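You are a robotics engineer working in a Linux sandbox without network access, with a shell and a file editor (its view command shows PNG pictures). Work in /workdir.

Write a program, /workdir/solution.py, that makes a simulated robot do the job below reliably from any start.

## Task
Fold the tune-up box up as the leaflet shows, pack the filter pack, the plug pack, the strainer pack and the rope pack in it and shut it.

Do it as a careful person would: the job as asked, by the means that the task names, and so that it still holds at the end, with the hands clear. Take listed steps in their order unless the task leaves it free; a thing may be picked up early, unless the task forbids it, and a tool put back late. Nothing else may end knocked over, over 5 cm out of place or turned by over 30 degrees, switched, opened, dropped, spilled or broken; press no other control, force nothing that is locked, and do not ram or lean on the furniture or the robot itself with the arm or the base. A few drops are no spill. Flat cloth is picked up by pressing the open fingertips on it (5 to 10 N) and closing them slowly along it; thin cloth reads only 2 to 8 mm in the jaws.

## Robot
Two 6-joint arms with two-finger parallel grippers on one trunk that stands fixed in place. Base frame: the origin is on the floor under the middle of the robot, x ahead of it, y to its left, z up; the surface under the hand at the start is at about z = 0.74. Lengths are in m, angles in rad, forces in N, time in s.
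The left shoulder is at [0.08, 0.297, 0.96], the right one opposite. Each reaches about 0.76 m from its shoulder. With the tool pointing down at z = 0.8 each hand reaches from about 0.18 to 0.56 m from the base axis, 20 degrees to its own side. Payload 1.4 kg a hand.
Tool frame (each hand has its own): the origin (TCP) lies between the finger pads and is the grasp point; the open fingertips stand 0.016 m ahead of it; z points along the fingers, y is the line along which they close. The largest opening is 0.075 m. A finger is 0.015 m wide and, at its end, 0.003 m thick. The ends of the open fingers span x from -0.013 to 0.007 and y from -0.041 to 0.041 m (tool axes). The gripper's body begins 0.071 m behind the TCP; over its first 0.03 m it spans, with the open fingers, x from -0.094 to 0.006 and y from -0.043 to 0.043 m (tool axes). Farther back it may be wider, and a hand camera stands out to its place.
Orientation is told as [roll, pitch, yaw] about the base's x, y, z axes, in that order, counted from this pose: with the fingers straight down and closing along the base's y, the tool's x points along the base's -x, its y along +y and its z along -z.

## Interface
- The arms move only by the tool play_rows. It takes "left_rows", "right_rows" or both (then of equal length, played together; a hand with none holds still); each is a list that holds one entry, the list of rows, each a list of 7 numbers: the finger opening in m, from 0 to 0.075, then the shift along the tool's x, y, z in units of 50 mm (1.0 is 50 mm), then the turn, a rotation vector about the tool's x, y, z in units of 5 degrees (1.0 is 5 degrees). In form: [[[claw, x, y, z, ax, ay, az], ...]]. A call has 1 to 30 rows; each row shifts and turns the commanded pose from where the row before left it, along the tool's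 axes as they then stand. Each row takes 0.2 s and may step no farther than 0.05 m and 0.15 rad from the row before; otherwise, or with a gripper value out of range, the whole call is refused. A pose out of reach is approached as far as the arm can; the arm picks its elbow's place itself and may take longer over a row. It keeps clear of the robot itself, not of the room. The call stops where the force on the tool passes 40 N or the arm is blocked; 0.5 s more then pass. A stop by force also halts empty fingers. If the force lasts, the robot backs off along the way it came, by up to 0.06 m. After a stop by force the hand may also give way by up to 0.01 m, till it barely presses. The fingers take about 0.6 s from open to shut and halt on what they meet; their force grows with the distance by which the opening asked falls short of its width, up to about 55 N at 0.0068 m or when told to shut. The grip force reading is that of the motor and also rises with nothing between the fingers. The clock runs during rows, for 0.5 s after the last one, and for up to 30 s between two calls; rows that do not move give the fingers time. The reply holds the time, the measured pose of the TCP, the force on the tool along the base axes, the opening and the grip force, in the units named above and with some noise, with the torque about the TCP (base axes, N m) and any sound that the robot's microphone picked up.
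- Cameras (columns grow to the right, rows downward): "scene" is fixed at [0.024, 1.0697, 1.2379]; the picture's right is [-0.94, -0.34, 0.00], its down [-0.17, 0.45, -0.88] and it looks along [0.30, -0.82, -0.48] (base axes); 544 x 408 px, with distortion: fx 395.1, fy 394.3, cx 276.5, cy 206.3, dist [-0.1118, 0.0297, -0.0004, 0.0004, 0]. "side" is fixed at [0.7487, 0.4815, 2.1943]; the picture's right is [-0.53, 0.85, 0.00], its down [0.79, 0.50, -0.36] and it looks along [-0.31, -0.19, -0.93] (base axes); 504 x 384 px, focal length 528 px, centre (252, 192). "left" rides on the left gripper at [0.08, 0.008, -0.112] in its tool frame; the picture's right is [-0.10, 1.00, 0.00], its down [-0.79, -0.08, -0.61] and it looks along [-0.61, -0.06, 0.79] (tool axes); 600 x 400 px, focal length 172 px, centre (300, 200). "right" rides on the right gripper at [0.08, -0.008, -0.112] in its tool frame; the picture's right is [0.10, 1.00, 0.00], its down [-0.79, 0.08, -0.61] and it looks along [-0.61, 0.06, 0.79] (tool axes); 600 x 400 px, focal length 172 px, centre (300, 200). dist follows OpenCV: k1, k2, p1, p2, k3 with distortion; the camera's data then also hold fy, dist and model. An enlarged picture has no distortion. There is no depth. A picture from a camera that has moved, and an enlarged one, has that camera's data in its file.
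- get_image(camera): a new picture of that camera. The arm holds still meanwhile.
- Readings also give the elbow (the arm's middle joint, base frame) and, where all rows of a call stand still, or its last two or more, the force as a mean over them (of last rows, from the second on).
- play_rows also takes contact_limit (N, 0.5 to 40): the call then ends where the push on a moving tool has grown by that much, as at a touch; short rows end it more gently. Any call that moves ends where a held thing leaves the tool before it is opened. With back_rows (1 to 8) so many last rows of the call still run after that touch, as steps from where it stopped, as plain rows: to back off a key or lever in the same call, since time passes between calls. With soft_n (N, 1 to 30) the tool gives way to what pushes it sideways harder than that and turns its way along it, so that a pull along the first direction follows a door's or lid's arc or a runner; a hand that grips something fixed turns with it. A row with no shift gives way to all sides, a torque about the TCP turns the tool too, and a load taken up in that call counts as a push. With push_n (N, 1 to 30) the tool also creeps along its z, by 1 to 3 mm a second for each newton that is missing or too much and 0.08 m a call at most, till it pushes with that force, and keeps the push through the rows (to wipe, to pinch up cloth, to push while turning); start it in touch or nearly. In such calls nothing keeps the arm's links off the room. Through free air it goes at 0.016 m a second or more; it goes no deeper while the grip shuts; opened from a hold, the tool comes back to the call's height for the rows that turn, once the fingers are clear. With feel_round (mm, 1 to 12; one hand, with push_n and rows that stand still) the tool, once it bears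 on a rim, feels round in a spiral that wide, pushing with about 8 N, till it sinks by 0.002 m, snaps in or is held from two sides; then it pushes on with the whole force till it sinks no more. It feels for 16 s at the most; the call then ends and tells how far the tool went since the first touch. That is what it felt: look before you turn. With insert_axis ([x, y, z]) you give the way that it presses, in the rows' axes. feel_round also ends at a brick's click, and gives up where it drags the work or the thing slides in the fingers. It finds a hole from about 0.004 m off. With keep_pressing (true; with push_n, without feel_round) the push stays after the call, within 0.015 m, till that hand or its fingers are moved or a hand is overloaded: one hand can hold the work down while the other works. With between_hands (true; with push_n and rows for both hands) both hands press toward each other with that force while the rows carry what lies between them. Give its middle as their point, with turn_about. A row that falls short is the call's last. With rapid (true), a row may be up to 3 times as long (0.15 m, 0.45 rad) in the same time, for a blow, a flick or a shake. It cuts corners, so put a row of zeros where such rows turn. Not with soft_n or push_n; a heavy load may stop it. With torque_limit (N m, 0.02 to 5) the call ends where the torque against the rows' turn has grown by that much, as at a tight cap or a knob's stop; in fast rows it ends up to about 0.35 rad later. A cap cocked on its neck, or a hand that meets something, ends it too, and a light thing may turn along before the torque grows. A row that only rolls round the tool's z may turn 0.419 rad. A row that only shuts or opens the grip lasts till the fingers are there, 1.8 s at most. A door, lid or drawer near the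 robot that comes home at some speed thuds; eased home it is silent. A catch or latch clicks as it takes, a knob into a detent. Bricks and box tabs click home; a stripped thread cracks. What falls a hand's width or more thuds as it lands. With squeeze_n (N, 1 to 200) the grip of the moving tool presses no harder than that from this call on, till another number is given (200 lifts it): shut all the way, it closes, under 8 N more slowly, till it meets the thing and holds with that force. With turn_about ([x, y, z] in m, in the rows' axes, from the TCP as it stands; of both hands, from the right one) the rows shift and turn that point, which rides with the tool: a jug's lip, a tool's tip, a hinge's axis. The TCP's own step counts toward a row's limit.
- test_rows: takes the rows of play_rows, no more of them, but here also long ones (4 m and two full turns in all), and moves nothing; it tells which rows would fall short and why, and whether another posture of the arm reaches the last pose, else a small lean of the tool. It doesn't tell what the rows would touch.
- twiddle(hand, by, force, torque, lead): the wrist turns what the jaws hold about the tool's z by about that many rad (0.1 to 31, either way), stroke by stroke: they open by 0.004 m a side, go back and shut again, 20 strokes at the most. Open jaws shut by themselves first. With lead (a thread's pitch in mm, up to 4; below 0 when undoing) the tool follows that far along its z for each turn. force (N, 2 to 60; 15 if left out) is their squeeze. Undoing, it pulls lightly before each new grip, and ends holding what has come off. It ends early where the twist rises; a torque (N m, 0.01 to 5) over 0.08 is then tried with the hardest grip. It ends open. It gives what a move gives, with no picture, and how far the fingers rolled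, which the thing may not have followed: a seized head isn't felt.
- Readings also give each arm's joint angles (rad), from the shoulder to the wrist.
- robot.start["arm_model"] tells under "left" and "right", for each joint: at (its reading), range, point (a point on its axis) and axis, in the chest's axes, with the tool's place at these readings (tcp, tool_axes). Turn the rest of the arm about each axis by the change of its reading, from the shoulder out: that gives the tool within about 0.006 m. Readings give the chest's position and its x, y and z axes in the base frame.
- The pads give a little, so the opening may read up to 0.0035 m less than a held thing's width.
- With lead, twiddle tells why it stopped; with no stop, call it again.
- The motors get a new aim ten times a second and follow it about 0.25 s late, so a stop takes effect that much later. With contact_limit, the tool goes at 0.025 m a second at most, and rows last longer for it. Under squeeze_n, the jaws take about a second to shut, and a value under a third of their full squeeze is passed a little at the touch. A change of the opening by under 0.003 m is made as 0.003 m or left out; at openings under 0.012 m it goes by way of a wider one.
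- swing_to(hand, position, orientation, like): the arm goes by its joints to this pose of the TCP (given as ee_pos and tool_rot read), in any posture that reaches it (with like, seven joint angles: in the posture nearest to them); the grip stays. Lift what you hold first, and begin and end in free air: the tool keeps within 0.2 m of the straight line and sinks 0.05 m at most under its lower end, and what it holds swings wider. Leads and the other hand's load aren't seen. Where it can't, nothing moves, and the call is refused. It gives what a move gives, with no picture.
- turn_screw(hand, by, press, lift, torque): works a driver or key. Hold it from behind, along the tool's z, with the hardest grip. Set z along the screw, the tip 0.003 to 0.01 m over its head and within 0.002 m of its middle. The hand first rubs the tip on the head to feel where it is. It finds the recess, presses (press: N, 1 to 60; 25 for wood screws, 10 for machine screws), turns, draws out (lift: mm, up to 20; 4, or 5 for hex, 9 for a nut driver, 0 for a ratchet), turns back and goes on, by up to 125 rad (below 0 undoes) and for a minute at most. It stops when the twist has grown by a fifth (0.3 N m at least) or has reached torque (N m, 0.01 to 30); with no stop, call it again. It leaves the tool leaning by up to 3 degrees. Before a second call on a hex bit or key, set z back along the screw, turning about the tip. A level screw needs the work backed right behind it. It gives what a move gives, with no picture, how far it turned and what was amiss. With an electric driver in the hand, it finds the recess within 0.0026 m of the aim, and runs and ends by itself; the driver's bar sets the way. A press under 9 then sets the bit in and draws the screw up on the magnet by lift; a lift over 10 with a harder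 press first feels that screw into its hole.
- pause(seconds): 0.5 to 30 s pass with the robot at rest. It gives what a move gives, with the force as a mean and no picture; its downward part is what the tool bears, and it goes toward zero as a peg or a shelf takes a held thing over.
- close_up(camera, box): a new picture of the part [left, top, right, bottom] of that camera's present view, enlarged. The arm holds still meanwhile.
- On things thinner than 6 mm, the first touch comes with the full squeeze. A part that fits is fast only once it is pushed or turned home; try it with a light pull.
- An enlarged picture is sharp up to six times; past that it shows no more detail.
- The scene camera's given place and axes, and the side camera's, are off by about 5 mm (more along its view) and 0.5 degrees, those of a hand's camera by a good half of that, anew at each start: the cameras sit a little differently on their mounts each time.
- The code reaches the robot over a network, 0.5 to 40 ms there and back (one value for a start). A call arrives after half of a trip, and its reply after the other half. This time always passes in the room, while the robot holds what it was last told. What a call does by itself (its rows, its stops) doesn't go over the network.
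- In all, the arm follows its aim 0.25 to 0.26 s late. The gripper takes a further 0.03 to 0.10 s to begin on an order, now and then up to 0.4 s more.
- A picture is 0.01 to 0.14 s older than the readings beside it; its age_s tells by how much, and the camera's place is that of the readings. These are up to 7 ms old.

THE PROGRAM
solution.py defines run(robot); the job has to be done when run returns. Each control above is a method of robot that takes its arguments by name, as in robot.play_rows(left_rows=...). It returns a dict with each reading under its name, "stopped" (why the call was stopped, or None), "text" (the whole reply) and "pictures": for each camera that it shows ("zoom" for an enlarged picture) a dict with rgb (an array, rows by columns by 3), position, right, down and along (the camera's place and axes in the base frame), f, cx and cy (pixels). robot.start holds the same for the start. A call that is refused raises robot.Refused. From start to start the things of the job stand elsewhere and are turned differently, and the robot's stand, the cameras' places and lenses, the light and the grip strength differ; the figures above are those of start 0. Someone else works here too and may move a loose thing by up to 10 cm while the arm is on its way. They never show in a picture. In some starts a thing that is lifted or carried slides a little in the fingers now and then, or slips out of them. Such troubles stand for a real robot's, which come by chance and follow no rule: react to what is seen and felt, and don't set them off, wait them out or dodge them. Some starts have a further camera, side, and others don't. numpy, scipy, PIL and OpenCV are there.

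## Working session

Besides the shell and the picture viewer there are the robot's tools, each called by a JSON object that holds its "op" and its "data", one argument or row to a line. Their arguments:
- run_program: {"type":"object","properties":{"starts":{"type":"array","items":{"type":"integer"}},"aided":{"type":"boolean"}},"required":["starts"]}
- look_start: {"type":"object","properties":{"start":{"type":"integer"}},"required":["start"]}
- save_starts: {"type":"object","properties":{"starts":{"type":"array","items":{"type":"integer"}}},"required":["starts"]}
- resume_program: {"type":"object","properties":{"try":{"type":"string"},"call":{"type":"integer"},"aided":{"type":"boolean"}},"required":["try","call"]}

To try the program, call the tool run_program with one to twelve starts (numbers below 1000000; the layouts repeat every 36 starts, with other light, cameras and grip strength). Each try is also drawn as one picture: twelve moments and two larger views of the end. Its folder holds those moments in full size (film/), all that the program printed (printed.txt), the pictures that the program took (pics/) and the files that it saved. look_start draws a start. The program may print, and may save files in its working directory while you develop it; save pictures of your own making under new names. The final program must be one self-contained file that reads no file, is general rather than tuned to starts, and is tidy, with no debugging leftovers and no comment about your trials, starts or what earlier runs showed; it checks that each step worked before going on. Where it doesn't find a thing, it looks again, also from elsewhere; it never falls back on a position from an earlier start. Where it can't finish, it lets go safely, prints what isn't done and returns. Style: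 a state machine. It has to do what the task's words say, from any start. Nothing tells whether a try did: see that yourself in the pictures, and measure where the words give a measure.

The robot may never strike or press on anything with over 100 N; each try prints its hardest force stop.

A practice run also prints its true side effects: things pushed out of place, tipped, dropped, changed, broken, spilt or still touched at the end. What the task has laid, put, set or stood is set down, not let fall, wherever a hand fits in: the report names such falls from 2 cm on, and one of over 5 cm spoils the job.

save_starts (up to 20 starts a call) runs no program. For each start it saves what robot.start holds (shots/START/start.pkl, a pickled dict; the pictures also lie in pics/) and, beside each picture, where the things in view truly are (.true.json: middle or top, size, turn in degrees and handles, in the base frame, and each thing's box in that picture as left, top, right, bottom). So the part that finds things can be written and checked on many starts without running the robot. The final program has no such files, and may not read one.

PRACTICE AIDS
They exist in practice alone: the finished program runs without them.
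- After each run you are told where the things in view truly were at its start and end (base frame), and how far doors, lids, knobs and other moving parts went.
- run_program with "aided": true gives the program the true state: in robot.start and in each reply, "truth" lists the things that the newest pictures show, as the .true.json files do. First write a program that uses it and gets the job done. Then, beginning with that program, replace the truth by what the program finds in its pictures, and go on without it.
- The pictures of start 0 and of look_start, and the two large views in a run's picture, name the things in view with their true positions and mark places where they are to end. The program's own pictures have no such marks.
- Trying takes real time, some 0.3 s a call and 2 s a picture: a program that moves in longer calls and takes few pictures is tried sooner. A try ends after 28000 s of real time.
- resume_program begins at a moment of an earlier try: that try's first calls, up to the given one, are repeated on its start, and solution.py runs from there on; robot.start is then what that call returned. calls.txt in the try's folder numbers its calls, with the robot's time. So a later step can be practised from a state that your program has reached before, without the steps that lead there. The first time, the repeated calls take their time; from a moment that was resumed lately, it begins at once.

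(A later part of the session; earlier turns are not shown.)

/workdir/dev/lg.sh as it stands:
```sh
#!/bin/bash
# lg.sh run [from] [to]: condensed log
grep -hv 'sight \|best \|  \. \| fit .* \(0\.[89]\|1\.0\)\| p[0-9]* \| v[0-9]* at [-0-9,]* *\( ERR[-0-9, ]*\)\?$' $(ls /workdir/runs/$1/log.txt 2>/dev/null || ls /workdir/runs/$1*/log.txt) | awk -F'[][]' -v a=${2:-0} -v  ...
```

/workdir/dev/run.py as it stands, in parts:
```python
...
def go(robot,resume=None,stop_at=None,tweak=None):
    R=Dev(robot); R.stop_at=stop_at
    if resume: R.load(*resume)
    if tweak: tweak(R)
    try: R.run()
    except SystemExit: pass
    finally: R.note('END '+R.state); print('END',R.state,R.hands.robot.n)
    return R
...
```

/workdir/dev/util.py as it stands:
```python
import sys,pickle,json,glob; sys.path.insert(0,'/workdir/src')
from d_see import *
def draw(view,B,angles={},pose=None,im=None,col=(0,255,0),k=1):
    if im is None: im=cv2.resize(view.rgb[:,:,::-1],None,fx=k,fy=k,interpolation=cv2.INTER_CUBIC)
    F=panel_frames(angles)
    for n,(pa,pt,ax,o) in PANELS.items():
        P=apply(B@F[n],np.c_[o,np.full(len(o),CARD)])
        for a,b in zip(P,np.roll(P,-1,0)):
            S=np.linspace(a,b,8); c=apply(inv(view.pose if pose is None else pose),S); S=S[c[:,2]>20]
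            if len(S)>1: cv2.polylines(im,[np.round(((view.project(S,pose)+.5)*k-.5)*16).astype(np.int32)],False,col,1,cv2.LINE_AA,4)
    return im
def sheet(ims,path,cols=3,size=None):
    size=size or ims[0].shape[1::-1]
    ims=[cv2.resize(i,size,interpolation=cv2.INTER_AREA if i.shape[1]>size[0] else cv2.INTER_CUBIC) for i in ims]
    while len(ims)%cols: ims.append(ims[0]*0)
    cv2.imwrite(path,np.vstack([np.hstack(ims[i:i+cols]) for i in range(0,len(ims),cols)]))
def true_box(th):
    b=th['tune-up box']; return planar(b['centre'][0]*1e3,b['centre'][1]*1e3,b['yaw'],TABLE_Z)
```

{"op": "resume_program", "data": {
  "try": "112_start3",
  "call": 436,
  "aided": true
}}

```text
start 3: the program ran to its end; ended at 1157 s after 289 calls; force stops 0; side effects: none; picture: runs/117_start3/film.png
truly, at the start (base frame, m): tune-up box middle [0.398, 0.047, 0.741], turned 8.0 degrees; filter pack middle [0.348, -0.268, 0.753], turned -137.0 degrees; tune-up box inside top [0.398, 0.049, 0.743], turned 8.0 degrees; plug pack middle [0.463, -0.219, 0.752], turned 44.0 degrees; strainer pack middle [0.611, 0.101, 0.754], turned 136.0 degrees; rope pack middle [0.67, -0.192, 0.752], turned -39.0 degrees; tune-up box left side middle [0.276, 0.03, 0.741], turned to 0.0 degrees (shut 90.0, open 0.0); tune-up box left back ear middle [0.26, 0.141, 0.741], turned to 0.0 degrees (shut 90.0, open 0.0); tune-up box inner wall middle [0.422, -0.124, 0.741], turned to -0.0 degrees (shut 90.0, open 0.0); tune-up box back wall middle [0.382, 0.159, 0.741], turned to -0.0 degrees (shut 90.0, open 0.0); tune-up box wall top middle [0.418, -0.095, 0.741], turned to -0.0 degrees (shut 90.0, open 0.0); tune-up box left front ear middle [0.292, -0.082, 0.741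], turned to -0.0 degrees (shut 90.0, open 0.0); tune-up box front wall middle [0.414, -0.065, 0.741], turned to -0.0 degrees (shut 90.0, open 0.0); tune-up box left lid wing middle [0.254, 0.254, 0.741], turned to 0.0 degrees (shut 90.0, open 0.0); tune-up box lid middle [0.366, 0.266, 0.741], turned to 0.0 degrees (shut 90.0, open 0.0); tune-up box right side middle [0.52, 0.065, 0.741], turned to 0.0 degrees (shut 90.0, open 0.0)
truly, at the end (base frame, m): tune-up box middle [0.369, 0.008, 0.741], turned -2.0 degrees; filter pack middle [0.397, -0.445, 0.753], turned -179.0 degrees; tune-up box inside top [0.369, 0.009, 0.743], turned -2.0 degrees; plug pack middle [0.539, -0.444, 0.752], turned 1.0 degrees; strainer pack middle [0.613, -0.006, 0.755], turned 142.0 degrees; rope pack middle [0.67, -0.192, 0.752], turned -39.0 degrees; tune-up box left side middle [0.273, 0.011, 0.768], turned to 90.3 degrees (shut 90.0, open 0.0); tune-up box left front ear middle [0.299, -0.073, 0.768], turned to 89.6 degrees (shut 90.0, open 0.0); tune-up box wall top middle [0.366, -0.076, 0.795], turned to 81.2 degrees (shut 90.0, open 0.0); tune-up box inner wall middle [0.366, -0.072, 0.769], turned to 98.0 degrees (shut 90.0, open 0.0); tune-up box front wall middle [0.366, -0.079, 0.768], turned to 89.5 degrees (shut 90.0, open 0.0); tune-up box left back ear middle [0.305, 0.095, 0.768], turned to 86.2 degrees (shut 90.0, open 0.0); tune-up box back wall middle [0.373, 0.116, 0.757], turned to 35.1 degrees (shut 90.0, open 0.0); tune-up box right front ear middle [0.434, -0.078, 0.769], turned to 89.6 degrees (shut 90.0, open 0.0); tune-up box right side middle [0.466, 0.004, 0.768], turned to 88.8 degrees (shut 90.0, open 0.0); tune-up box right back ear middle [0.44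, 0.091, 0.769], turned to 84.4 degrees (shut 90.0, open 0.0)
truly, parts that move: tune-up box left side turns from 90 (shut) to 0 (open) degrees: 0 at the start, 0 to 139.2 on the way, 90.3 at the end; tune-up box left back ear turns from 90 (shut) to 0 (open) degrees: 0 at the start, -6.8 to 145 on the way, 86.2 at the end; tune-up box inner wall turns from 90 (shut) to 0 (open) degrees: -0 at the start, -0.1 to 121.6 on the way, 98 at the end; tune-up box back wall turns from 90 (shut) to 0 (open) degrees: -0 at the start, -0.3 to 90.5 on the way, 35.1 at the end; tune-up box wall top turns from 90 (shut) to 0 (open) degrees: -0 at the start, -0 to 81.3 on the way, 81.2 at the end; tune-up box left front ear turns from 90 (shut) to 0 (open) degrees: -0 at the start, -6.7 to 138.2 on the way, 89.6 at the end; tune-up box front wall turns from 90 (shut) to 0 (open) degrees: -0 at the start, -0.1 to 91.3 on the way, 89.5 at the end; tune-up box left lid wing turns from 90 (shut) to 0 (open) degrees: 0 at the start, 0 to 155.1 on the way, 92.4 at the end
END pack 725
```

```bash
cd /workdir; W=170 dev/lg.sh 117_start3 | grep -n -i -E "set|opened|trouble|==|state" | head -60
```

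```text
1:[436] 730s == raise_back_wall {F=90 R=81 I=98 nS=89 nFE=90 nBE=86 fS=89 fFE=90 fBE=85} <moved 0,0,0>
5:[447] 768s set <moved 4,0,0> | l -97,32,71 F=0,1,0 g=2.0/53N
6:[448] 770s opened | l -96,32,71 F=0,0,1 g=30.0/0N
7:[451] 771s == raise_back_wall
8:[451] 771s == fold_lid_edges
27:[481] 814s == fold_lid_edges
41:[505] 845s == fold_lid_edges
55:[531] 878s == fold_lid_edges
64:[551] 910s == fold_lid_edges
85:[581] 955s == fold_lid_edges
99:[603] 985s == fold_lid_edges
113:[626] 1013s == fold_lid_edges
128:[651] 1049s == fold_lid_edges
142:[674] 1080s == fold_lid_edges
156:[696] 1109s == fold_lid_edges
165:[713] 1137s == fold_lid_edges
166:[713] 1137s == set_tray_down
169:[721] 1155s set <moved 0,2,0> | l -98,-27,29 F=1,-1,0 g=2.0/53N
170:[722] 1156s opened | l -98,-27,29 F=0,0,1 g=30.0/0N
172:[725] 1157s == set_tray_down
```

```bash
cd /workdir; cat src/j_job.py src/e_rig.py
```

```text
from i_pack import *


# ---------------------------------------------------------------- the job

WORKPLACE = [(400, 50, 0)]
EARS = ("near back ear", "far back ear", "near front ear", "far front ear")
LID_FOLDS = (("far wing", 82, WORKPLACE), ("flap", 44, WORKPLACE), ("near wing", 82, [(360, 0, 0), (460, -25, 20)]))
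ROCKING_PLACE = (380, 10, 0)
PACKING_PLACE = (390, -25, 0)
MOST_TROUBLES = 25


class Job(Packer):
    """The state machine. Each state checks its own result, does one thing toward it, and names the next state."""

    def __init__(self, robot):
        super().__init__(robot)
        self.state = "survey"
        self.tries = {}
        self.learnt = set()

    def attempt(self, what, most):
        self.tries[what] = self.tries.get(what, 0) + 1
        if self.tries[what] > most:
            raise GiveUp(f"can't {what}")

    def angle(self, crease):
        angles = self.estimate.angles()
        return angles[crease] + angles["inner"] * (crease == "ridge")

    def fold(self, crease, liked, hands=HANDS):
        self.attempt("fold the " + crease, 14)
        self.bend(self.settle(lambda: self.plan_straddle(crease, hands), liked))

    def learn_hands(self):
        for hand in HANDS:
            if hand not in self.learnt and self.learn_fingertips(hand):
                self.learnt.add(hand)

    def find_lost_packs(self):
        """Looks at the loose packs again, and searches for those whose places aren't known."""
        self.spot_packs("scene", [name for name in PACK_SIZES if name in self.things])
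        lost = [name for name in PACK_SIZES if self.pose_of(name) is None and not (self.held and self.held[1] == name)]
        for name in lost:
            self.attempt(f"find the {name} pack", 5)
        self.find_packs(lost)

    def survey(self):
        self.attempt("find the things", 3)
        self.find_box()
        self.find_leaflet()
        self.spot_packs("scene", PACK_SIZES, 30.0)
        for hand in HANDS:
            self.learn_arm(hand)
        self.learn_hands()
        self.find_table_edges()
        self.find_lost_packs()
        return "make_room"

    def make_room(self):
        """Moves the packs out of the way of the folding."""
        names = [name for name in PACK_SIZES if name in self.things and self.is_in_the_way(name, self.pose_of(name))]
        names.sort(key=lambda name: self.pose_of(name)[1, 3])
        if self.held:
            self.set_down(self.parking_places(self.held[1]), in_box=False)
        elif not self.take_any(names, self.parking_places) and not self.fetch_any(names, 4):
            return "raise_sides"
        return "make_room"

    def take_any(self, names, goals_for):
        for name in names:
            with contextlib.suppress(NoRoom):
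                way = self.plan_taking(name, goals_for(name))
                self.attempt(f"carry the {name} pack", 10)
                self.take(name, *way)
                return True
        return False

    def fetch_any(self, names, most):
        for name in names:
            with contextlib.suppress(NoRoom):
                if self.tries.get(f"fetch the {name} pack", 0) < most:
                    way = self.plan_fetching(name)
                    self.attempt(f"fetch the {name} pack", most)
                    self.fetch(name, *way)
                    return True
        return False

    def raise_sides(self):
        flat = [side for side in SIDES[::-1] if self.angle(side) < 76]
        if not flat:
            self.learn_hands()
            return "turn_ears"
        if any(self.angle(side) > 60 for side in SIDES):
            self.fold(flat[0], WORKPLACE if flat[0] == "far side" else [(400, 50, 20), (400, 50, -20)])
            return "raise_sides"
        for side in sorted(flat, key=self.angle, reverse=True):
            with contextlib.suppress(NoRoom):
                self.fold(side, WORKPLACE)
                return "raise_sides"
        self.attempt("draw the blank nearer", 4)
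        self.pull_in()
        return "raise_sides"

    def turn_ears(self):
        self.firm = {ear for ear in EARS if self.angle(ear) >= 68}
        self.assume({ear: min(self.angle(ear), 86) for ear in self.firm}, 1.0)
        ear = next((ear for ear in EARS if ear not in self.firm), None)
        if ear is None:
            return "roll_front_wall"
        self.attempt(f"turn the {ear} in", 4)
        if "back" in ear:
            self.turn_back_ear(ear, *self.settle(lambda: self.plan_back_ear(ear), WORKPLACE))
        else:
            self.turn_front_ear(ear, *self.settle(lambda: self.plan_front_ear(ear), WORKPLACE))
        return "turn_ears"

    def roll_front_wall(self):
        """The inner wall is first creased a little, so that a fingertip gets under it."""
        if "front" in self.firm:
            return "raise_back_wall"
        if self.angle("ridge") < 14 and self.angle("front") < FLAT:
            self.fold("ridge", WORKPLACE, ("left",))
        else:
            hold = self.settle(self.plan_front, [ROCKING_PLACE])
            self.attempt("lock the front wall", 5)
            self.roll_front(hold)
        return "roll_front_wall"

    def raise_back_wall(self):
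        """The tray is tipped up over the back crease, and rests there propped on the lid."""
        if self.tilt() > 20:
            return "fold_lid_edges"
        try:
            way = self.settle(lambda: self.plan_rock((93, 38), (22, 27)), [ROCKING_PLACE])
        except NoRoom:
            way = self.settle(lambda: self.plan_rock((88, 36), (27, 33)), [ROCKING_PLACE])
        self.attempt("raise the back wall", 6)
        self.rock(*way)
        return "raise_back_wall"

    def fold_lid_edges(self):
        """With the tray tipped up, the lid lies on the table, where its wings and flap can be folded."""
        for crease, least, liked in LID_FOLDS:
            if self.angle(crease) < least:
                if self.estimate.lying_on != "back":
                    return "raise_back_wall"
                self.fold(crease, liked)
                return "fold_lid_edges"
        return "set_tray_down"

    def set_tray_down(self):
        if self.estimate.lying_on == "floor":
            self.settle(self.plan_packing, [PACKING_PLACE])
            return "pack"
        way = self.settle(lambda: self.plan_rock((0,), (27, 35)), [ROCKING_PLACE])
        self.attempt("set the tray down", 4)
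        self.rock(*way)
        return "set_tray_down"

    def pack(self):
        """A pack that can't go to its seat in one grasp is first put, or slid, to a handier place."""
        names = [name for name in PACK_SIZES if not self.is_seated(name)]
        if not names:
            return "shut_lid"
        if self.held:
            try:
                self.set_down(self.seats(self.held[1]), in_box=True)
            except NoRoom:
                self.attempt(f"put the {self.held[1]} pack aside", 3)
                self.set_down(self.handy_places(self.held[1]), in_box=False)
            return "pack"
        for name in names:
            if self.take_any([name], self.seats):
                return "pack"
            if not self.is_handy(name) and (self.take_any([name], self.handy_places) or self.fetch_any([name], 10)):
                return "pack"
        self.attempt("move the box for packing", 2)
        self.settle(lambda: self.plan_taking(names[0], self.seats(names[0])), [PACKING_PLACE])
        return "pack"

    def shut_lid(self):
        ways = self.settle(self.plan_shutting, [PACKING_PLACE])
        self.attempt("shut the lid", 4)
        self.shut(*ways)
        return "check_lid"

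    def check_lid(self):
        for hand in HANDS[::-1]:
            self.park(hand)
        self.hands.pause(15)
        self.disturbed("back", "lid")
        self.refind_box([self.overview(130), *map(self.view, HANDS)])
        return "done" if self.angle("back") > 80 and self.angle("back") + self.angle("lid") > 172 else "shut_lid"

    def let_go(self):
        """Frees the hands, except from a pack that is still held, and takes them up and away."""
        if not self.holds_pack():
            self.held = None
        for hand in sorted(HANDS, key=lambda hand: hand == self.holder):
            if self.where(hand)[2, 3] < TABLE_Z + 130:
                with contextlib.suppress(Trouble):
                    self.lift_off(hand, 70, gap=None if self.carries(hand) else min(OPEN, self.hands.gap(hand) + 22))
        for hand in HANDS:
            if not self.carries(hand):
                self.park(hand)

    def recover(self):
        """Lets go, and finds the box and the packs anew."""
        self.let_go()
        if self.state != "survey":
            self.disturbed()
            self.refind_box([self.overview(130), *map(self.view, HANDS)])
            self.find_lost_packs()

    def give_up(self, reason):
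        with contextlib.suppress(Trouble):
            self.let_go()
            if self.held:
                self.set_down(self.handy_places(self.held[1]), in_box=False)
                self.let_go()
        print(f"Not done: stopped at '{self.state.replace('_', ' ')}' ({reason}).")

    def run(self):
        troubled = False
        while self.state != "done":
            try:
                if troubled:
                    self.attempt("get over the troubles", MOST_TROUBLES)
                    self.recover()
                    troubled = False
                self.state = self.step()
                self.caution = 0.0
            except Trouble as trouble:
                print(f"{self.state}: {trouble}")
                troubled, self.caution = True, (self.caution + 4) % 12
            except GiveUp as reason:
                self.give_up(reason)
                return
        print("The box is folded, packed and shut.")

    def step(self):
        return getattr(self, self.state)()


def run(robot):
    Job(robot).run()
from d_see import *


# ---------------------------------------------------------------- hands and eyes together

PLATE = shift(32, 0, 828), np.array([122.0, 441.0, 30.0])          # the trunk's plate: its middle and half size


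def other(hand):
    return HANDS[hand == "left"]


class Rig:
    """Moves the hands in true coordinates and keeps the estimate up to date."""

    def __init__(self, robot):
        self.hands = Hands(robot)
        self.estimate = Estimate()
        self.things = {}                # name -> (pose, half size) of what stands on the table
        self.packed = {}                # the same for what lies in the box, relative to the box
        self.held = None                # hand, pack, and the tool's pose in the pack's frame
        self.gains = {}

    def carries(self, hand):
        return self.held is not None and self.held[0] == hand

    def where(self, hand):
        return self.estimate.tool(hand, self.hands.pose(hand))

    def aimed(self, hand):
        return self.estimate.tool(hand, self.hands.told[hand])

    def pushing(self, hand, T, force, point):
        """The aim at which the soft joints, held back at a pose, make a point of the tool exert a force."""
        q = posture(hand, self.estimate.reading(hand, T))[0]
        return self.estimate.tool_at(hand, q + joint_give(hand, q, point) @ force)

    def move(self, paths, **options):
        readings = {h: [self.estimate.reading(h, T) for T in path] for h, path in paths.items()}
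        if any(posture(h, T)[1] < 1 for h, path in readings.items() for T in path):
            raise Trouble("a pose is out of the arm's reach")
        stopped = self.hands.move(readings, **options)
        if stopped and "left the tool" not in stopped and "contact_limit" not in options:
            raise Trouble("the arm was stopped: " + stopped)
        return stopped

    def go(self, hand, *poses, grip=None, **options):
        return self.move({hand: poses}, grips=None if grip is None else {hand: grip}, **options)

    def rebase(self, hand):
        """Takes the pose of a free hand as its command, which pushing lets drift."""
        self.hands.told[hand] = self.hands.pose(hand)

    def rise(self, hand, height):
        """Takes a hand straight up, as far as the arm allows."""
        poses = (shift(0, 0, h) @ self.where(hand) for h in np.linspace(height, 0, 12))
        self.go(hand, *itertools.islice((T for T in poses if posture(hand, self.estimate.reading(hand, T))[1] > 2), 1), speed=100,
                settle=1)
        self.rebase(hand)

    def home_in(self, hand, T, within=1.2, **options):
        """Brings a free hand to a pose, making up for what the soft joints fall short."""
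        self.go(hand, T, **{"speed": 80.0, "settle": 1, **options})
        for _ in range(3):
            short = apply(self.where(hand), TIP * Z) - apply(T, TIP * Z)
            if np.linalg.norm(short) < within or np.linalg.norm(self.hands.force(hand)) > 12:
                break
            self.rebase(hand)
            self.go(hand, T, settle=1)

    def robot_parts(self, without_camera_of=None):
        parts = [apply(PLATE[0], CORNERS * (PLATE[1] + (10, 4, 0))), rod((0, 0, 300), (0, 0, 840), 75)]
        for hand in HANDS:
            T = self.where(hand)
            parts.append(rod(arm_base(hand) - 110 * Z, arm_base(hand), 55))
            own = gripper_parts(hand, self.hands.gap(hand))
            parts += [apply(T, p) for p in (own[:-2] if hand == without_camera_of else own)] + arm_parts(hand, T)
        return parts

    def prepare(self, camera, picture):
        view = View(camera, picture)
        if camera in HANDS:
            self.estimate.arm_moved(camera, view.given @ inv(camera_mount(camera)))
        view.pose = self.estimate.camera(view)
        grow = 2 * int(np.clip(view.f[0] / 130, 5, 14)) + 1
        view.robot = cv2.dilate(silhouette(view, self.robot_parts(camera)), np.ones((grow, grow), np.uint8))
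        things = silhouette(view, [apply(F, CORNERS * (half + 5)) for F, half in self.things.values()])
        view.hidden = (view.robot | things).astype(np.float32)
        view.box = cv2.dilate(silhouette(view, panel_slabs(self.estimate.frames())), np.ones((grow, grow), np.uint8))
        if camera not in self.gains:
            self.gains[camera] = colour_gains(view)
        view.rgb = np.clip(view.rgb * self.gains[camera], 0, 255).astype(np.uint8)
        smooth = cv2.GaussianBlur(view.rgb.astype(np.float32) / 255, (0, 0), 0.6)
        view.hsv = cv2.cvtColor(smooth, cv2.COLOR_RGB2HSV).transpose(2, 0, 1)
        view.card = card_likeness(view.rgb)
        view.warm = view.rgb[..., 0].astype(np.float32) - view.rgb[..., 2]
        return view

    def view(self, camera, around=None):
        """A new picture; enlarged to hold the given points, if any."""
        if around is None:
            return self.prepare(camera, self.hands.picture(camera))
        whole = View(camera, self.hands.robot.start["pictures"][camera])
        pose = self.estimate.camera(whole) if camera not in HANDS else self.where(camera) @ camera_mount(camera)
        pixels = whole.project(around, pose)
        low = np.clip(pixels.min(0), 0, np.array(whole.size) - 40)
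        high = np.clip(pixels.max(0), low + 39, whole.size)
        return self.prepare(camera, self.hands.picture(camera, [*low, *high]))
```

```bash
cd /workdir; cat > solution.py <<'E'
import sys; sys.path.insert(0,'/workdir/dev')
from run import *
def run(robot): go(robot,stop_at=lambda R:R.hands.robot.n>1700 or R.tries.get("get over the troubles",0)>8)
E
cat dev/run.py; cat dev/lg.sh
```

```text
"""Development wrapper: logs, saves views and states. solution.py: from run import *"""
import sys; sys.path.insert(0,'/workdir/src'); sys.path.insert(0,'/workdir/dev')
import builtins,pickle,os,copy,time,glob
def ints(v): return ','.join(str(int(round(x))) for x in v)
builtins.ints=ints
from j_job import *
from util import draw,sheet,true_box
np.set_printoptions(precision=1,suppress=True,linewidth=200)
NAMES={'left side':'near side','right side':'far side','left front ear':'near front ear','right front ear':'far front ear','left back ear':'near back ear','right back ear':'far back ear','front wall':'front','wall top':'ridge','inner wall':'inner','back wall':'back','lid':'lid','lid flap':'flap','left lid wing':'near wing','right lid wing':'far wing'}
SHORT={'near side':'nS','far side':'fS','near front ear':'nFE','far front ear':'fFE','near back ear':'nBE','far back ear':'fBE','front':'F','ridge':'R','inner':'I','back':'B','lid':'L','flap':'T','near wing':'nW','far wing':'fW'}
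def true_angles(reply): return {NAMES[t['name'][12:]]:t['now'] for t in reply.get('truth',[]) if t['name'][12:] in NAMES}
def tthing(reply,name='tune-up box'): return next((t for t in reply.get('truth',[]) if t['name']==name),None)
class Counting:
    def __init__(s,r): s.f=open('texts.txt','w'); s.r=r; s.n=0; s.start=r.start; s.Refused=r.Refused; s.last=r.start
    def __getattr__(s,k):
        f=getattr(s.r,k)
        if not callable(f): return f
        def g(**a):
            s.n+=1; s.last=f(**a)
            if k not in ('get_image','close_up'): s.f.write(f"[{s.n}] {k} "+str({x:y for x,y in a.items() if 'rows' not in x})+' '+str(s.last.get('text')).replace('\n',' | ')+'\n'); s.f.flush()
            return s.last
        return g
class Dev(Job):
    """Everything goes to log.txt; only lines that matter are printed."""
    stop_at=None; keep_views=True; verbose=False
    def __init__(s,robot):
        if 'left_ee_pos' not in robot.start: robot.start=robot.pause(seconds=0.5)
        super().__init__(Counting(robot)); s.ang={}; s.shown={}; s.k=0; s.tb=None; s.logf=open('log.txt','w')
        mv=s.hands.move
        def loud(*a,**k):
            r=mv(*a,**k)
            if r: s.note('#   !! '+r[:40]+r[52:90],*a[0])
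            elif s.verbose: s.note('#    .',*a[0])
            return r
        s.hands.move=loud
    def truth(s):
        r=s.hands.robot.last; s.ang.update(true_angles(r)); s.tb=tthing(r) or s.tb
    def note(s,text,*hands):
        s.truth(); r=s.hands.reply; out=f"[{s.hands.robot.n}] {r['time']:.0f}s {text.lstrip('#')}"
        new=[k for k in CREASES if k in s.ang and abs(s.ang[k]-s.shown.get(k,0))>1.5]; s.shown.update({k:s.ang[k] for k in new})
        if new: out+=' {'+' '.join(f'{SHORT[k]}={s.ang[k]:.0f}' for k in new)+'}'
        if s.tb:
            b=np.array([s.tb['centre'][0]*1e3,s.tb['centre'][1]*1e3,s.tb['yaw']]); d=b-getattr(s,'b0',b)
            if np.abs(d).max()>1.5 or not hasattr(s,'b0'): s.b0=b; out+=f' <moved {ints(d)}>'
        for h in hands:
            T=inv(s.estimate.box())@s.where(h); Bx=s.estimate.box()[:3,:3]
            out+=f" | {h[0]} {ints(apply(T,(1,0,TIP)))} F={ints(Bx.T@s.hands.force(h))} g={s.hands.gap(h):.1f}/{r[h+'_grip_force']:.0f}N"
        if hands and r.get('heard'): out+=f" heard={r['heard']}"
        s.logf.write(out+'\n'); s.logf.flush()
    def view(s,cam,around=None):
        v=super().view(cam,around); s.truth(); s.k+=1; v.k=s.k; v.truth=s.hands.robot.last.get('truth')
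        return v
    def dump(s,views,tag):
        if not s.keep_views: return
        vs=[]
        for v in views:
            w=copy.copy(v); w.hsv=w.card=w.warm=None; w.rgb=cv2.imencode('.png',v.rgb)[1]; w.hidden=np.packbits(v.hidden>.5); w.robot=np.packbits(v.robot>0); w.box=np.packbits(v.box>0); vs.append(w)
        pickle.dump(dict(views=vs,est=s.estimate,unsure=s.unsure,things=s.things,packed=s.packed,ang=s.ang,box=s.tb),open(f'{tag}{views[-1].k:03d}.pkl','wb'))
    def fit_box(s,views,span,turn):
        s.dump(views,'v'); u=set(s.unsure); ok=super().fit_box(views,span,turn); E=s.estimate; a=E.angles(); b=s.tb
        off=[f"{SHORT[k]}={a[k]:.0f}"+(f"/{s.ang[k]:.0f}" if k in s.ang else '') for k in CREASES if k in u or (k in s.ang and abs(a[k]-s.ang[k])>6)]
        err=E.x[E.part['place']]-[b['centre'][0]*1e3,b['centre'][1]*1e3,b['yaw']] if b and E.lying_on=='floor' else None
        s.note(f"#   v{views[-1].k} at {ints(E.x[E.part['place']])} {' '.join(off)}"+(f" ERR {ints(err)}" if err is not None and (np.abs(err)>(7,7,2)).any() else ''))
        return ok
    def sight(s,view,name,doubt):
        s.dump([view],'p'); ok=super().sight(view,name,doubt); t=tthing({'truth':view.truth or []},name+' pack')
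        if ok and t: P=s.pose_of(name); s.note(f"#   p{view.k} {name} off by {ints(P[:2,3]-np.array(t['centre'][:2])*1e3)} {wrap(heading(P[:,0])-t['yaw'],180):.0f}")
        return ok
    def see_held(s,hand,name,grasp):
        g=super().see_held(hand,name,grasp); return g
    def note_edges(s,views): s.dump(views,'e')
    def find_table_edges(s):
        super().find_table_edges(); s.note('edges '+' '.join(f'{o:.0f}/{heading(n):.1f}' for n,o in s.edges))
    def recover(s):
        s.note('RECOVER '+s.why); super().recover()
    why=''
    def step(s):
        s.save()
        if s.stop_at and s.stop_at(s): raise SystemExit
        s.note('== '+s.state); t=time.process_time()
        try: return super().step()
        except Trouble as e: s.why=str(e); raise
    SAVED=('estimate','things','packed','gains','unsure','firm','calm','edges','held','state','tries','learnt','ang','k')
    def save(s):
        d={k:getattr(s,k) for k in s.SAVED}; d['hands']=(s.hands.told,s.hands.grip); d['pics']={k:dict(p,rgb=np.zeros_like(p['rgb'])[:,:,:1].repeat(3,2)) for k,p in s.hands.robot.start['pictures'].items()}
        import gzip; pickle.dump(d,gzip.open(f's{s.hands.robot.n:04d}.pkl','wb',1))
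    def load(s,run,n):
        import gzip; d=pickle.load(gzip.open(glob.glob(f'/workdir/runs/{run if "_" in run else run+"_start*"}/s{n:04d}.pkl')[0],'rb'))
        s.hands.told,s.hands.grip=d.pop('hands')
        for k,p in d.pop('pics').items(): s.hands.robot.start.setdefault('pictures',{})[k]=p
        s.__dict__.update(d); s.hands.robot.n+=n
def go(robot,resume=None,stop_at=None,tweak=None):
    R=Dev(robot); R.stop_at=stop_at
    if resume: R.load(*resume)
    if tweak: tweak(R)
    try: R.run()
    except SystemExit: pass
    finally: R.note('END '+R.state); print('END',R.state,R.hands.robot.n)
    return R
def load_views(path):
    d=pickle.load(open(path,'rb'))
    for v in d['views']:
        v.rgb=cv2.imdecode(v.rgb,1); h,w=v.rgb.shape[:2]
        v.hidden=np.unpackbits(v.hidden)[:h*w].reshape(h,w).astype(np.float32); v.robot=np.unpackbits(v.robot)[:h*w].reshape(h,w)
        if hasattr(v,'box'): v.box=np.unpackbits(v.box)[:h*w].reshape(h,w)
        v.hsv=cv2.cvtColor(cv2.GaussianBlur(v.rgb.astype(np.float32)/255,(0,0),0.6),cv2.COLOR_RGB2HSV).transpose(2,0,1)
        v.card=card_likeness(v.rgb); v.warm=v.rgb[...,0].astype(np.float32)-v.rgb[...,2]
    return d
#!/bin/bash
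# lg.sh run [from] [to]: condensed log
grep -hv 'sight \|best \|  \. \| fit .* \(0\.[89]\|1\.0\)\| p[0-9]* \| v[0-9]* at [-0-9,]* *\( ERR[-0-9, ]*\)\?$' $(ls /workdir/runs/$1/log.txt 2>/dev/null || ls /workdir/runs/$1*/log.txt) | awk -F'[][]' -v a=${2:-0} -v b=${3:-99999} '$2>=a && $2<=b' | sed 's/ ERR [-0-9,]*//' | cut -c1-${W:-150}
```

{"op": "run_program", "data": {
  "starts": [1,6,7,8,10,11,12,14,28,35],
  "aided": true
}}

```text
start 1: the program ran to its end; ended at 1514 s after 902 calls; force stops 0; side effects: none; picture: runs/118_start1/film.png
truly, at the start (base frame, m): tune-up box middle [0.517, 0.214, 0.741], turned 13.0 degrees; filter pack middle [0.341, -0.065, 0.753], turned -76.0 degrees; tune-up box inside top [0.516, 0.216, 0.743], turned 13.0 degrees; plug pack middle [0.622, -0.106, 0.752], turned -93.0 degrees; strainer pack middle [0.319, 0.145, 0.754], turned -40.0 degrees; rope pack middle [0.526, -0.139, 0.752], turned 126.0 degrees; tune-up box left side middle [0.397, 0.186, 0.741], turned to 0.0 degrees (shut 90.0, open 0.0); tune-up box left back ear middle [0.371, 0.296, 0.741], turned to 0.0 degrees (shut 90.0, open 0.0); tune-up box left front ear middle [0.423, 0.077, 0.741], turned to -0.0 degrees (shut 90.0, open 0.0); tune-up box left lid wing middle [0.356, 0.407, 0.741], turned to 0.0 degrees (shut 90.0, open 0.0); tune-up box back wall middle [0.491, 0.325, 0.741], turned to -0.0 degrees (shut 90.0, open 0.0); tune-up box front wall middle [0.543, 0.104, 0.741], turned to -0.0 degrees (shut 90.0, open 0.0); tune-up box lid middle [0.466, 0.43, 0.741], turned to 0.0 degrees (shut 90.0, open 0.0); tune-up box wall top middle [0.549, 0.075, 0.741], turned to -0.0 degrees (shut 90.0, open 0.0); tune-up box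 inner wall middle [0.556, 0.046, 0.741], turned to -0.0 degrees (shut 90.0, open 0.0); tune-up box right side middle [0.637, 0.242, 0.741], turned to 0.0 degrees (shut 90.0, open 0.0)
truly, at the end (base frame, m): tune-up box middle [0.365, -0.019, 0.741], turned 2.0 degrees; filter pack middle [0.39, -0.047, 0.756], turned -179.0 degrees; tune-up box inside top [0.365, -0.017, 0.743], turned 2.0 degrees; plug pack middle [0.31, -0.049, 0.755], turned -88.0 degrees; strainer pack middle [0.329, 0.029, 0.757], turned 1.0 degrees; rope pack middle [0.408, 0.019, 0.755], turned 1.0 degrees; tune-up box left front ear middle [0.3, -0.104, 0.768], turned to 89.6 degrees (shut 90.0, open 0.0); tune-up box wall top middle [0.368, -0.103, 0.795], turned to 81.1 degrees (shut 90.0, open 0.0); tune-up box front wall middle [0.368, -0.106, 0.768], turned to 89.5 degrees (shut 90.0, open 0.0); tune-up box inner wall middle [0.368, -0.099, 0.769], turned to 98.1 degrees (shut 90.0, open 0.0); tune-up box lid flap middle [0.368, -0.094, 0.771], turned to 87.0 degrees (shut 90.0, open 0.0); tune-up box left back ear middle [0.296, 0.062, 0.768], turned to 89.5 degrees (shut 90.0, open 0.0); tune-up box right front ear middle [0.435, -0.101, 0.768], turned to 89.6 degrees (shut 90.0, open 0.0); tune-up box back wall middle [0.363, 0.069, 0.768], turned to 87.7 degrees (shut 90.0, open 0.0); tune-up box left side middle [0.269, -0.022, 0.768], turned to 89.7 degrees (shut 90.0, open 0.0); tune-up box left lid wing middle [0.273, -0.018, 0.773], turned to 89.4 degrees (shut 90.0, open 0.0)
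truly, parts that move: tune-up box left side turns from 90 (shut) to 0 (open) degrees: 0 at the start, 0 to 139.2 on the way, 89.7 at the end; tune-up box left back ear turns from 90 (shut) to 0 (open) degrees: 0 at the start, -6.8 to 140.3 on the way, 89.5 at the end; tune-up box left front ear turns from 90 (shut) to 0 (open) degrees: -0 at the start, -6.7 to 138.6 on the way, 89.6 at the end; tune-up box left lid wing turns from 90 (shut) to 0 (open) degrees: 0 at the start, 0 to 151.1 on the way, 89.4 at the end; tune-up box back wall turns from 90 (shut) to 0 (open) degrees: -0 at the start, -0.3 to 90.5 on the way, 87.7 at the end; tune-up box front wall turns from 90 (shut) to 0 (open) degrees: -0 at the start, -0.1 to 90.8 on the way, 89.5 at the end; tune-up box lid turns from 90 (shut) to 0 (open) degrees: 0 at the start, -0.9 to 92.8 on the way, 92.8 at the end; tune-up box wall top turns from 90 (shut) to 0 (open) degrees: -0 at the start, -0 to 81.2 on the way, 81.1 at the end
The box is folded, packed and shut.
END done 902

start 6: the program ran to its end; ended at 1515 s after 950 calls; force stops 0; side effects: none; picture: runs/118_start6/film.png
truly, at the start (base frame, m): tune-up box middle [0.324, 0.154, 0.741], turned -6.0 degrees; filter pack middle [0.325, -0.245, 0.753], turned 82.0 degrees; tune-up box inside top [0.324, 0.156, 0.743], turned -6.0 degrees; plug pack middle [0.539, -0.08, 0.752], turned -18.0 degrees; strainer pack middle [0.381, -0.118, 0.754], turned 69.0 degrees; rope pack middle [0.285, -0.118, 0.752], turned 126.0 degrees; tune-up box right side middle [0.447, 0.142, 0.741], turned to 0.0 degrees (shut 90.0, open 0.0); tune-up box back wall middle [0.336, 0.267, 0.741], turned to -0.0 degrees (shut 90.0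, open 0.0); tune-up box front wall middle [0.312, 0.042, 0.741], turned to -0.0 degrees (shut 90.0, open 0.0); tune-up box right back ear middle [0.458, 0.254, 0.741], turned to 0.0 degrees (shut 90.0, open 0.0); tune-up box right front ear middle [0.435, 0.03, 0.741], turned to -0.0 degrees (shut 90.0, open 0.0); tune-up box wall top middle [0.309, 0.012, 0.741], turned to -0.0 degrees (shut 90.0, open 0.0); tune-up box inner wall middle [0.306, -0.017, 0.741], turned to -0.0 degrees (shut 90.0, open 0.0); tune-up box left side middle [0.201, 0.167, 0.741], turned to 0.0 degrees (shut 90.0, open 0.0); tune-up box left back ear middle [0.213, 0.279, 0.741], turned to 0.0 degrees (shut 90.0, open 0.0); tune-up box left front ear middle [0.19, 0.055, 0.741], turned to -0.0 degrees (shut 90.0, open 0.0)
truly, at the end (base frame, m): tune-up box middle [0.37, -0.025, 0.741], turned 2.0 degrees; filter pack middle [0.396, -0.052, 0.756], turned 3.0 degrees; tune-up box inside top [0.37, -0.023, 0.743], turned 2.0 degrees; plug pack middle [0.314, -0.055, 0.755], turned -87.0 degrees; strainer pack middle [0.333, 0.021, 0.757], turned 2.0 degrees; rope pack middle [0.411, 0.015, 0.755], turned 2.0 degrees; tune-up box left front ear middle [0.306, -0.111, 0.768], turned to 89.6 degrees (shut 90.0, open 0.0); tune-up box wall top middle [0.374, -0.108, 0.795], turned to 82.5 degrees (shut 90.0, open 0.0); tune-up box front wall middle [0.374, -0.112, 0.768], turned to 89.5 degrees (shut 90.0, open 0.0); tune-up box inner wall middle [0.373, -0.104, 0.769], turned to 96.7 degrees (shut 90.0, open 0.0); tune-up box lid flap middle [0.373, -0.1, 0.768], turned to 86.0 degrees (shut 90.0, open 0.0); tune-up box left back ear middle [0.3, 0.056, 0.768], turned to 89.5 degrees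 (shut 90.0, open 0.0); tune-up box right front ear middle [0.441, -0.105, 0.768], turned to 89.6 degrees (shut 90.0, open 0.0); tune-up box back wall middle [0.366, 0.063, 0.768], turned to 87.7 degrees (shut 90.0, open 0.0); tune-up box left side middle [0.274, -0.029, 0.768], turned to 90.0 degrees (shut 90.0, open 0.0); tune-up box left lid wing middle [0.279, -0.024, 0.772], turned to 93.4 degrees (shut 90.0, open 0.0)
truly, parts that move: tune-up box right side turns from 90 (shut) to 0 (open) degrees: 0 at the start, 0 to 136 on the way, 89.5 at the end; tune-up box back wall turns from 90 (shut) to 0 (open) degrees: -0 at the start, -0.1 to 90.5 on the way, 87.7 at the end; tune-up box front wall turns from 90 (shut) to 0 (open) degrees: -0 at the start, -0.1 to 91.3 on the way, 89.5 at the end; tune-up box right back ear turns from 90 (shut) to 0 (open) degrees: 0 at the start, -2.1 to 142.8 on the way, 89.7 at the end; tune-up box right front ear turns from 90 (shut) to 0 (open) degrees: -0 at the start, -2 to 142.8 on the way, 89.6 at the end; tune-up box wall top turns from 90 (shut) to 0 (open) degrees: -0 at the start, -0 to 82.7 on the way, 82.5 at the end; tune-up box inner wall turns from 90 (shut) to 0 (open) degrees: -0 at the start, -0 to 125.3 on the way, 96.7 at the end; tune-up box left side turns from 90 (shut) to 0 (open) degrees: 0 at the start, 0 to 133.4 on the way, 90 at the end
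The box is folded, packed and shut.
END done 950

start 7: the program ran to its end; ended at 1541 s after 952 calls; force stops 0; side effects: none; picture: runs/118_start7/film.png
truly, at the start (base frame, m): tune-up box middle [0.379, 0.281, 0.741], turned 22.0 degrees; filter pack middle [0.344, -0.07, 0.753], turned 161.0 degrees; tune-up box inside top [0.378, 0.282, 0.743], turned 22.0 degrees; plug pack middle [0.534, -0.187, 0.752], turned 104.0 degrees; strainer pack middle [0.411, 0.01, 0.754], turned -168.0 degrees; rope pack middle [0.552, -0.013, 0.752], turned -172.0 degrees; tune-up box left front ear middle [0.307, 0.13, 0.741], turned to -0.0 degrees (shut 90.0, open 0.0); tune-up box left side middle [0.265, 0.235, 0.741], turned to 0.0 degrees (shut 90.0, open 0.0); tune-up box front wall middle [0.421, 0.176, 0.741], turned to -0.0 degrees (shut 90.0, open 0.0); tune-up box wall top middle [0.432, 0.148, 0.741], turned to -0.0 degrees (shut 90.0, open 0.0); tune-up box inner wall middle [0.443, 0.121, 0.741], turned to -0.0 degrees (shut 90.0, open 0.0); tune-up box left back ear middle [0.223, 0.339, 0.741], turned to 0.0 degrees (shut 90.0, open 0.0); tune-up box back wall middle [0.337, 0.386, 0.741], turned to -0.0 degrees (shut 90.0, open 0.0); tune-up box right front ear middle [0.535, 0.222, 0.741], turned to -0.0 degrees (shut 90.0, open 0.0); tune-up box right side middle [0.493, 0.327, 0.741], turned to 0.0 degrees (shut 90.0, open 0.0); tune-up box left lid wing middle [0.191, 0.447, 0.741], turned to 0.0 degrees (shut 90.0, open 0.0)
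truly, at the end (base frame, m): tune-up box middle [0.386, -0.025, 0.741], turned 0.0 degrees; filter pack middle [0.412, -0.056, 0.756], turned -180.0 degrees; tune-up box inside top [0.386, -0.024, 0.743], turned 0.0 degrees; plug pack middle [0.331, -0.051, 0.755], turned 90.0 degrees; strainer pack middle [0.349, 0.02, 0.757], turned 180.0 degrees; rope pack middle [0.43, 0.012, 0.755], turned 180.0 degrees; tune-up box left front ear middle [0.319, -0.109, 0.768], turned to 89.6 degrees (shut 90.0, open 0.0); tune-up box wall top middle [0.386, -0.109, 0.795], turned to 83.6 degrees (shut 90.0, open 0.0); tune-up box front wall middle [0.386, -0.112, 0.768], turned to 89.5 degrees (shut 90.0, open 0.0); tune-up box inner wall middle [0.386, -0.105, 0.769], turned to 95.6 degrees (shut 90.0, open 0.0); tune-up box lid flap middle [0.386, -0.1, 0.771], turned to 86.9 degrees (shut 90.0, open 0.0); tune-up box right front ear middle [0.453, -0.109, 0.768], turned to 89.6 degrees (shut 90.0, open 0.0); tune-up box left back ear middle [0.319, 0.058, 0.768], turned to 89.5 degrees (shut 90.0, open 0.0); tune-up box back wall middle [0.386, 0.062, 0.768], turned to 87.7 degrees (shut 90.0, open 0.0); tune-up box left side middle [0.289, -0.025, 0.768], turned to 90.2 degrees (shut 90.0, open 0.0); tune-up box left lid wing middle [0.293, -0.021, 0.773], turned to 88.7 degrees (shut 90.0, open 0.0)
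truly, parts that move: tune-up box left front ear turns from 90 (shut) to 0 (open) degrees: -0 at the start, -6.3 to 140.3 on the way, 89.6 at the end; tune-up box left side turns from 90 (shut) to 0 (open) degrees: 0 at the start, 0 to 138.8 on the way, 90.2 at the end; tune-up box front wall turns from 90 (shut) to 0 (open) degrees: -0 at the start, -0.1 to 91 on the way, 89.5 at the end; tune-up box wall top turns from 90 (shut) to 0 (open) degrees: -0 at the start, -0.1 to 83.9 on the way, 83.6 at the end; tune-up box inner wall turns from 90 (shut) to 0 (open) degrees: -0 at the start, -0.3 to 121.1 on the way, 95.6 at the end; tune-up box left back ear turns from 90 (shut) to 0 (open) degrees: 0 at the start, -6.4 to 140.7 on the way, 89.5 at the end; tune-up box back wall turns from 90 (shut) to 0 (open) degrees: -0 at the start, -0.1 to 90.5 on the way, 87.7 at the end; tune-up box right front ear turns from 90 (shut) to 0 (open) degrees: -0 at the start, -8.8 to 143.9 on the way, 89.6 at the end
The box is folded, packed and shut.
END done 952

start 8: the program ran to its end; ended at 1495 s after 983 calls; force stops 1, the hardest at 41 N; side effects: kit fuel is still touched; picture: runs/118_start8/film.png
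truly, at the start (base frame, m): tune-up box middle [0.452, 0.157, 0.741], turned 15.0 degrees; filter pack middle [0.327, -0.216, 0.753], turned -94.0 degrees; tune-up box inside top [0.451, 0.159, 0.743], turned 15.0 degrees; plug pack middle [0.59, -0.083, 0.752], turned 9.0 degrees; strainer pack middle [0.541, -0.201, 0.754], turned 44.0 degrees; rope pack middle [0.516, -0.363, 0.752], turned -31.0 degrees; tune-up box left side middle [0.333, 0.125, 0.741], turned to 0.0 degrees (shut 90.0, open 0.0); tune-up box left front ear middle [0.363, 0.016, 0.741], turned to -0.0 degrees (shut 90.0, open 0.0); tune-up box left back ear middle [0.303, 0.233, 0.741], turned to 0.0 degrees (shut 90.0, open 0.0); tune-up box front wall middle [0.482, 0.048, 0.741], turned to -0.0 degrees (shut 90.0, open 0.0); tune-up box back wall middle [0.422, 0.266, 0.741], turned to -0.0 degrees (shut 90.0, open 0.0); tune-up box wall top middle [0.49, 0.019, 0.741], turned to -0.0 degrees (shut 90.0, open 0.0); tune-up box inner wall middle [0.497, -0.009, 0.741], turned to -0.0 degrees (shut 90.0, open 0.0); tune-up box left lid wing middle [0.284, 0.344, 0.741], turned to 0.0 degrees (shut 90.0, open 0.0); tune-up box right side middle [0.571, 0.19, 0.741], turned to 0.0 degrees (shut 90.0, open 0.0); tune-up box lid middle [0.393, 0.371, 0.741], turned to 0.0 degrees (shut 90.0, open 0.0)
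truly, at the end (base frame, m): tune-up box middle [0.436, -0.019, 0.741], turned 22.0 degrees; filter pack middle [0.47, -0.037, 0.756], turned 21.0 degrees; tune-up box inside top [0.436, -0.018, 0.743], turned 22.0 degrees; plug pack middle [0.392, -0.062, 0.755], turned 112.0 degrees; strainer pack middle [0.39, 0.017, 0.826], turned 22.0 degrees; rope pack middle [0.516, -0.363, 0.752], turned -31.0 degrees; tune-up box left back ear middle [0.343, 0.034, 0.768], turned to 87.0 degrees (shut 90.0, open 0.0); tune-up box back wall middle [0.396, 0.081, 0.757], turned to 35.0 degrees (shut 90.0, open 0.0); tune-up box left side middle [0.347, -0.055, 0.768], turned to 90.8 degrees (shut 90.0, open 0.0); tune-up box right back ear middle [0.467, 0.086, 0.769], turned to 84.5 degrees (shut 90.0, open 0.0); tune-up box wall top middle [0.467, -0.097, 0.795], turned to 81.7 degrees (shut 90.0, open 0.0); tune-up box left lid wing middle [0.281, 0.122, 0.837], turned to 91.0 degrees (shut 90.0, open 0.0); tune-up box lid middle [0.363, 0.164, 0.818], turned to -0.9 degrees (shut 90.0, open 0.0); tune-up box inner wall middle [0.466, -0.093, 0.769], turned to 97.4 degrees (shut 90.0, open 0.0); tune-up box right side middle [0.526, 0.017, 0.768], turned to 88.8 degrees (shut 90.0, open 0.0); tune-up box left front ear middle [0.405, -0.122, 0.768], turned to 89.6 degrees (shut 90.0, open 0.0)
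truly, parts that move: tune-up box left side turns from 90 (shut) to 0 (open) degrees: 0 at the start, 0 to 138.8 on the way, 90.8 at the end; tune-up box left front ear turns from 90 (shut) to 0 (open) degrees: -0 at the start, -6.2 to 143.9 on the way, 89.6 at the end; tune-up box left back ear turns from 90 (shut) to 0 (open) degrees: 0 at the start, -6.4 to 141.1 on the way, 87 at the end; tune-up box front wall turns from 90 (shut) to 0 (open) degrees: -0 at the start, -0.1 to 91.3 on the way, 89.5 at the end; tune-up box back wall turns from 90 (shut) to 0 (open) degrees: -0 at the start, -0.1 to 90.5 on the way, 35 at the end; tune-up box wall top turns from 90 (shut) to 0 (open) degrees: -0 at the start, -0 to 81.9 on the way, 81.7 at the end; tune-up box inner wall turns from 90 (shut) to 0 (open) degrees: -0 at the start, -0 to 121.4 on the way, 97.4 at the end; tune-up box left lid wing turns from 90 (shut) to 0 (open) degrees: 0 at the start, 0 to 152.9 on the way, 91 at the end
fold_lid_edges: the arm was stopped: stopped in row 2 (left hand): the force on the tool passed its limit at 41 N (the readings are from after the stop); the commanded pose is now the measured one
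pack: the plug pack is not in the fingers
pack: the strainer pack did not come to rest where it should
pack: the strainer pack did not come to rest where it should
pack: the strainer pack did not come to rest where it should
pack: the strainer pack did not come to rest where it should
pack: the strainer pack did not come to rest where it should
pack: the strainer pack did not come to rest where it should
pack: the strainer pack did not come to rest where it should
END pack 983

start 10: the program ran to its end; ended at 1464 s after 879 calls; force stops 0; side effects: none; picture: runs/118_start10/film.png
truly, at the start (base frame, m): tune-up box middle [0.379, 0.147, 0.741], turned -7.0 degrees; filter pack middle [0.327, -0.181, 0.753], turned -46.0 degrees; tune-up box inside top [0.38, 0.148, 0.743], turned -7.0 degrees; plug pack middle [0.618, -0.109, 0.752], turned -122.0 degrees; strainer pack middle [0.483, -0.142, 0.754], turned 17.0 degrees; rope pack middle [0.367, -0.354, 0.752], turned -39.0 degrees; tune-up box left front ear middle [0.244, 0.049, 0.741], turned to -0.0 degrees (shut 90.0, open 0.0); tune-up box left side middle [0.257, 0.161, 0.741], turned to 0.0 degrees (shut 90.0, open 0.0); tune-up box front wall middle [0.366, 0.034, 0.741], turned to -0.0 degrees (shut 90.0, open 0.0); tune-up box wall top middle [0.363, 0.004, 0.741], turned to -0.0 degrees (shut 90.0, open 0.0); tune-up box inner wall middle [0.359, -0.025, 0.741], turned to -0.0 degrees (shut 90.0, open 0.0); tune-up box left back ear middle [0.27, 0.273, 0.741], turned to 0.0 degrees (shut 90.0, open 0.0); tune-up box back wall middle [0.393, 0.259, 0.741], turned to -0.0 degrees (shut 90.0, open 0.0); tune-up box right front ear middle [0.489, 0.021, 0.741], turned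 to -0.0 degrees (shut 90.0, open 0.0); tune-up box right side middle [0.502, 0.132, 0.741], turned to 0.0 degrees (shut 90.0, open 0.0); tune-up box right back ear middle [0.515, 0.244, 0.741], turned to 0.0 degrees (shut 90.0, open 0.0)
truly, at the end (base frame, m): tune-up box middle [0.388, -0.026, 0.741], turned 0.0 degrees; filter pack middle [0.413, -0.055, 0.756], turned -180.0 degrees; tune-up box inside top [0.388, -0.024, 0.743], turned 0.0 degrees; plug pack middle [0.331, -0.051, 0.755], turned -89.0 degrees; strainer pack middle [0.35, 0.023, 0.757], turned 1.0 degrees; rope pack middle [0.432, 0.012, 0.755], turned 0.0 degrees; tune-up box left front ear middle [0.322, -0.11, 0.768], turned to 89.6 degrees (shut 90.0, open 0.0); tune-up box wall top middle [0.389, -0.109, 0.795], turned to 87.9 degrees (shut 90.0, open 0.0); tune-up box front wall middle [0.389, -0.112, 0.768], turned to 89.5 degrees (shut 90.0, open 0.0); tune-up box inner wall middle [0.389, -0.105, 0.769], turned to 91.4 degrees (shut 90.0, open 0.0); tune-up box lid flap middle [0.389, -0.101, 0.768], turned to 86.1 degrees (shut 90.0, open 0.0); tune-up box left back ear middle [0.32, 0.057, 0.768], turned to 89.5 degrees (shut 90.0, open 0.0); tune-up box right front ear middle [0.456, -0.109, 0.768], turned to 89.6 degrees (shut 90.0, open 0.0); tune-up box back wall middle [0.388, 0.062, 0.768], turned to 87.7 degrees (shut 90.0, open 0.0); tune-up box left side middle [0.292, -0.026, 0.768], turned to 89.8 degrees (shut 90.0, open 0.0); tune-up box left lid wing middle [0.297, -0.022, 0.772], turned to 92.4 degrees (shut 90.0, open 0.0)
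truly, parts that move: tune-up box left front ear turns from 90 (shut) to 0 (open) degrees: -0 at the start, -0.3 to 140.5 on the way, 89.6 at the end; tune-up box left side turns from 90 (shut) to 0 (open) degrees: 0 at the start, 0 to 134.5 on the way, 89.8 at the end; tune-up box front wall turns from 90 (shut) to 0 (open) degrees: -0 at the start, -0.1 to 91 on the way, 89.5 at the end; tune-up box wall top turns from 90 (shut) to 0 (open) degrees: -0 at the start, -0.1 to 88.1 on the way, 87.9 at the end; tune-up box inner wall turns from 90 (shut) to 0 (open) degrees: -0 at the start, -0.1 to 121.9 on the way, 91.4 at the end; tune-up box left back ear turns from 90 (shut) to 0 (open) degrees: 0 at the start, -0.4 to 147.1 on the way, 89.5 at the end; tune-up box back wall turns from 90 (shut) to 0 (open) degrees: -0 at the start, -0 to 90.5 on the way, 87.7 at the end; tune-up box right front ear turns from 90 (shut) to 0 (open) degrees: -0 at the start, -4.9 to 144.4 on the way, 89.6 at the end
The box is folded, packed and shut.
END done 879

start 11: the program ran to its end; ended at 1500 s after 928 calls; force stops 0; side effects: none; picture: runs/118_start11/film.png
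truly, at the start (base frame, m): tune-up box middle [0.351, 0.118, 0.741], turned 2.0 degrees; filter pack middle [0.248, -0.205, 0.753], turned 95.0 degrees; tune-up box inside top [0.351, 0.119, 0.743], turned 2.0 degrees; plug pack middle [0.284, -0.322, 0.752], turned -175.0 degrees; strainer pack middle [0.398, -0.18, 0.754], turned 80.0 degrees; rope pack middle [0.404, -0.334, 0.752], turned -178.0 degrees; tune-up box left front ear middle [0.233, 0.0, 0.741], turned to -0.0 degrees (shut 90.0, open 0.0); tune-up box wall top middle [0.357, -0.025, 0.741], turned to -0.0 degrees (shut 90.0, open 0.0); tune-up box front wall middle [0.356, 0.005, 0.741], turned to -0.0 degrees (shut 90.0, open 0.0); tune-up box inner wall middle [0.358, -0.055, 0.741], turned to -0.0 degrees (shut 90.0, open 0.0); tune-up box left side middle [0.228, 0.113, 0.741], turned to 0.0 degrees (shut 90.0, open 0.0); tune-up box right front ear middle [0.479, 0.01, 0.741], turned to -0.0 degrees (shut 90.0, open 0.0); tune-up box right side middle [0.474, 0.123, 0.741], turned to 0.0 degrees (shut 90.0, open 0.0); tune-up box left back ear middle [0.224, 0.225, 0.741], turned to 0.0 degrees (shut 90.0, open 0.0); tune-up box back wall middle [0.347, 0.231, 0.741], turned to -0.0 degrees (shut 90.0, open 0.0); tune-up box right back ear middle [0.47, 0.235, 0.741], turned to 0.0 degrees (shut 90.0, open 0.0)
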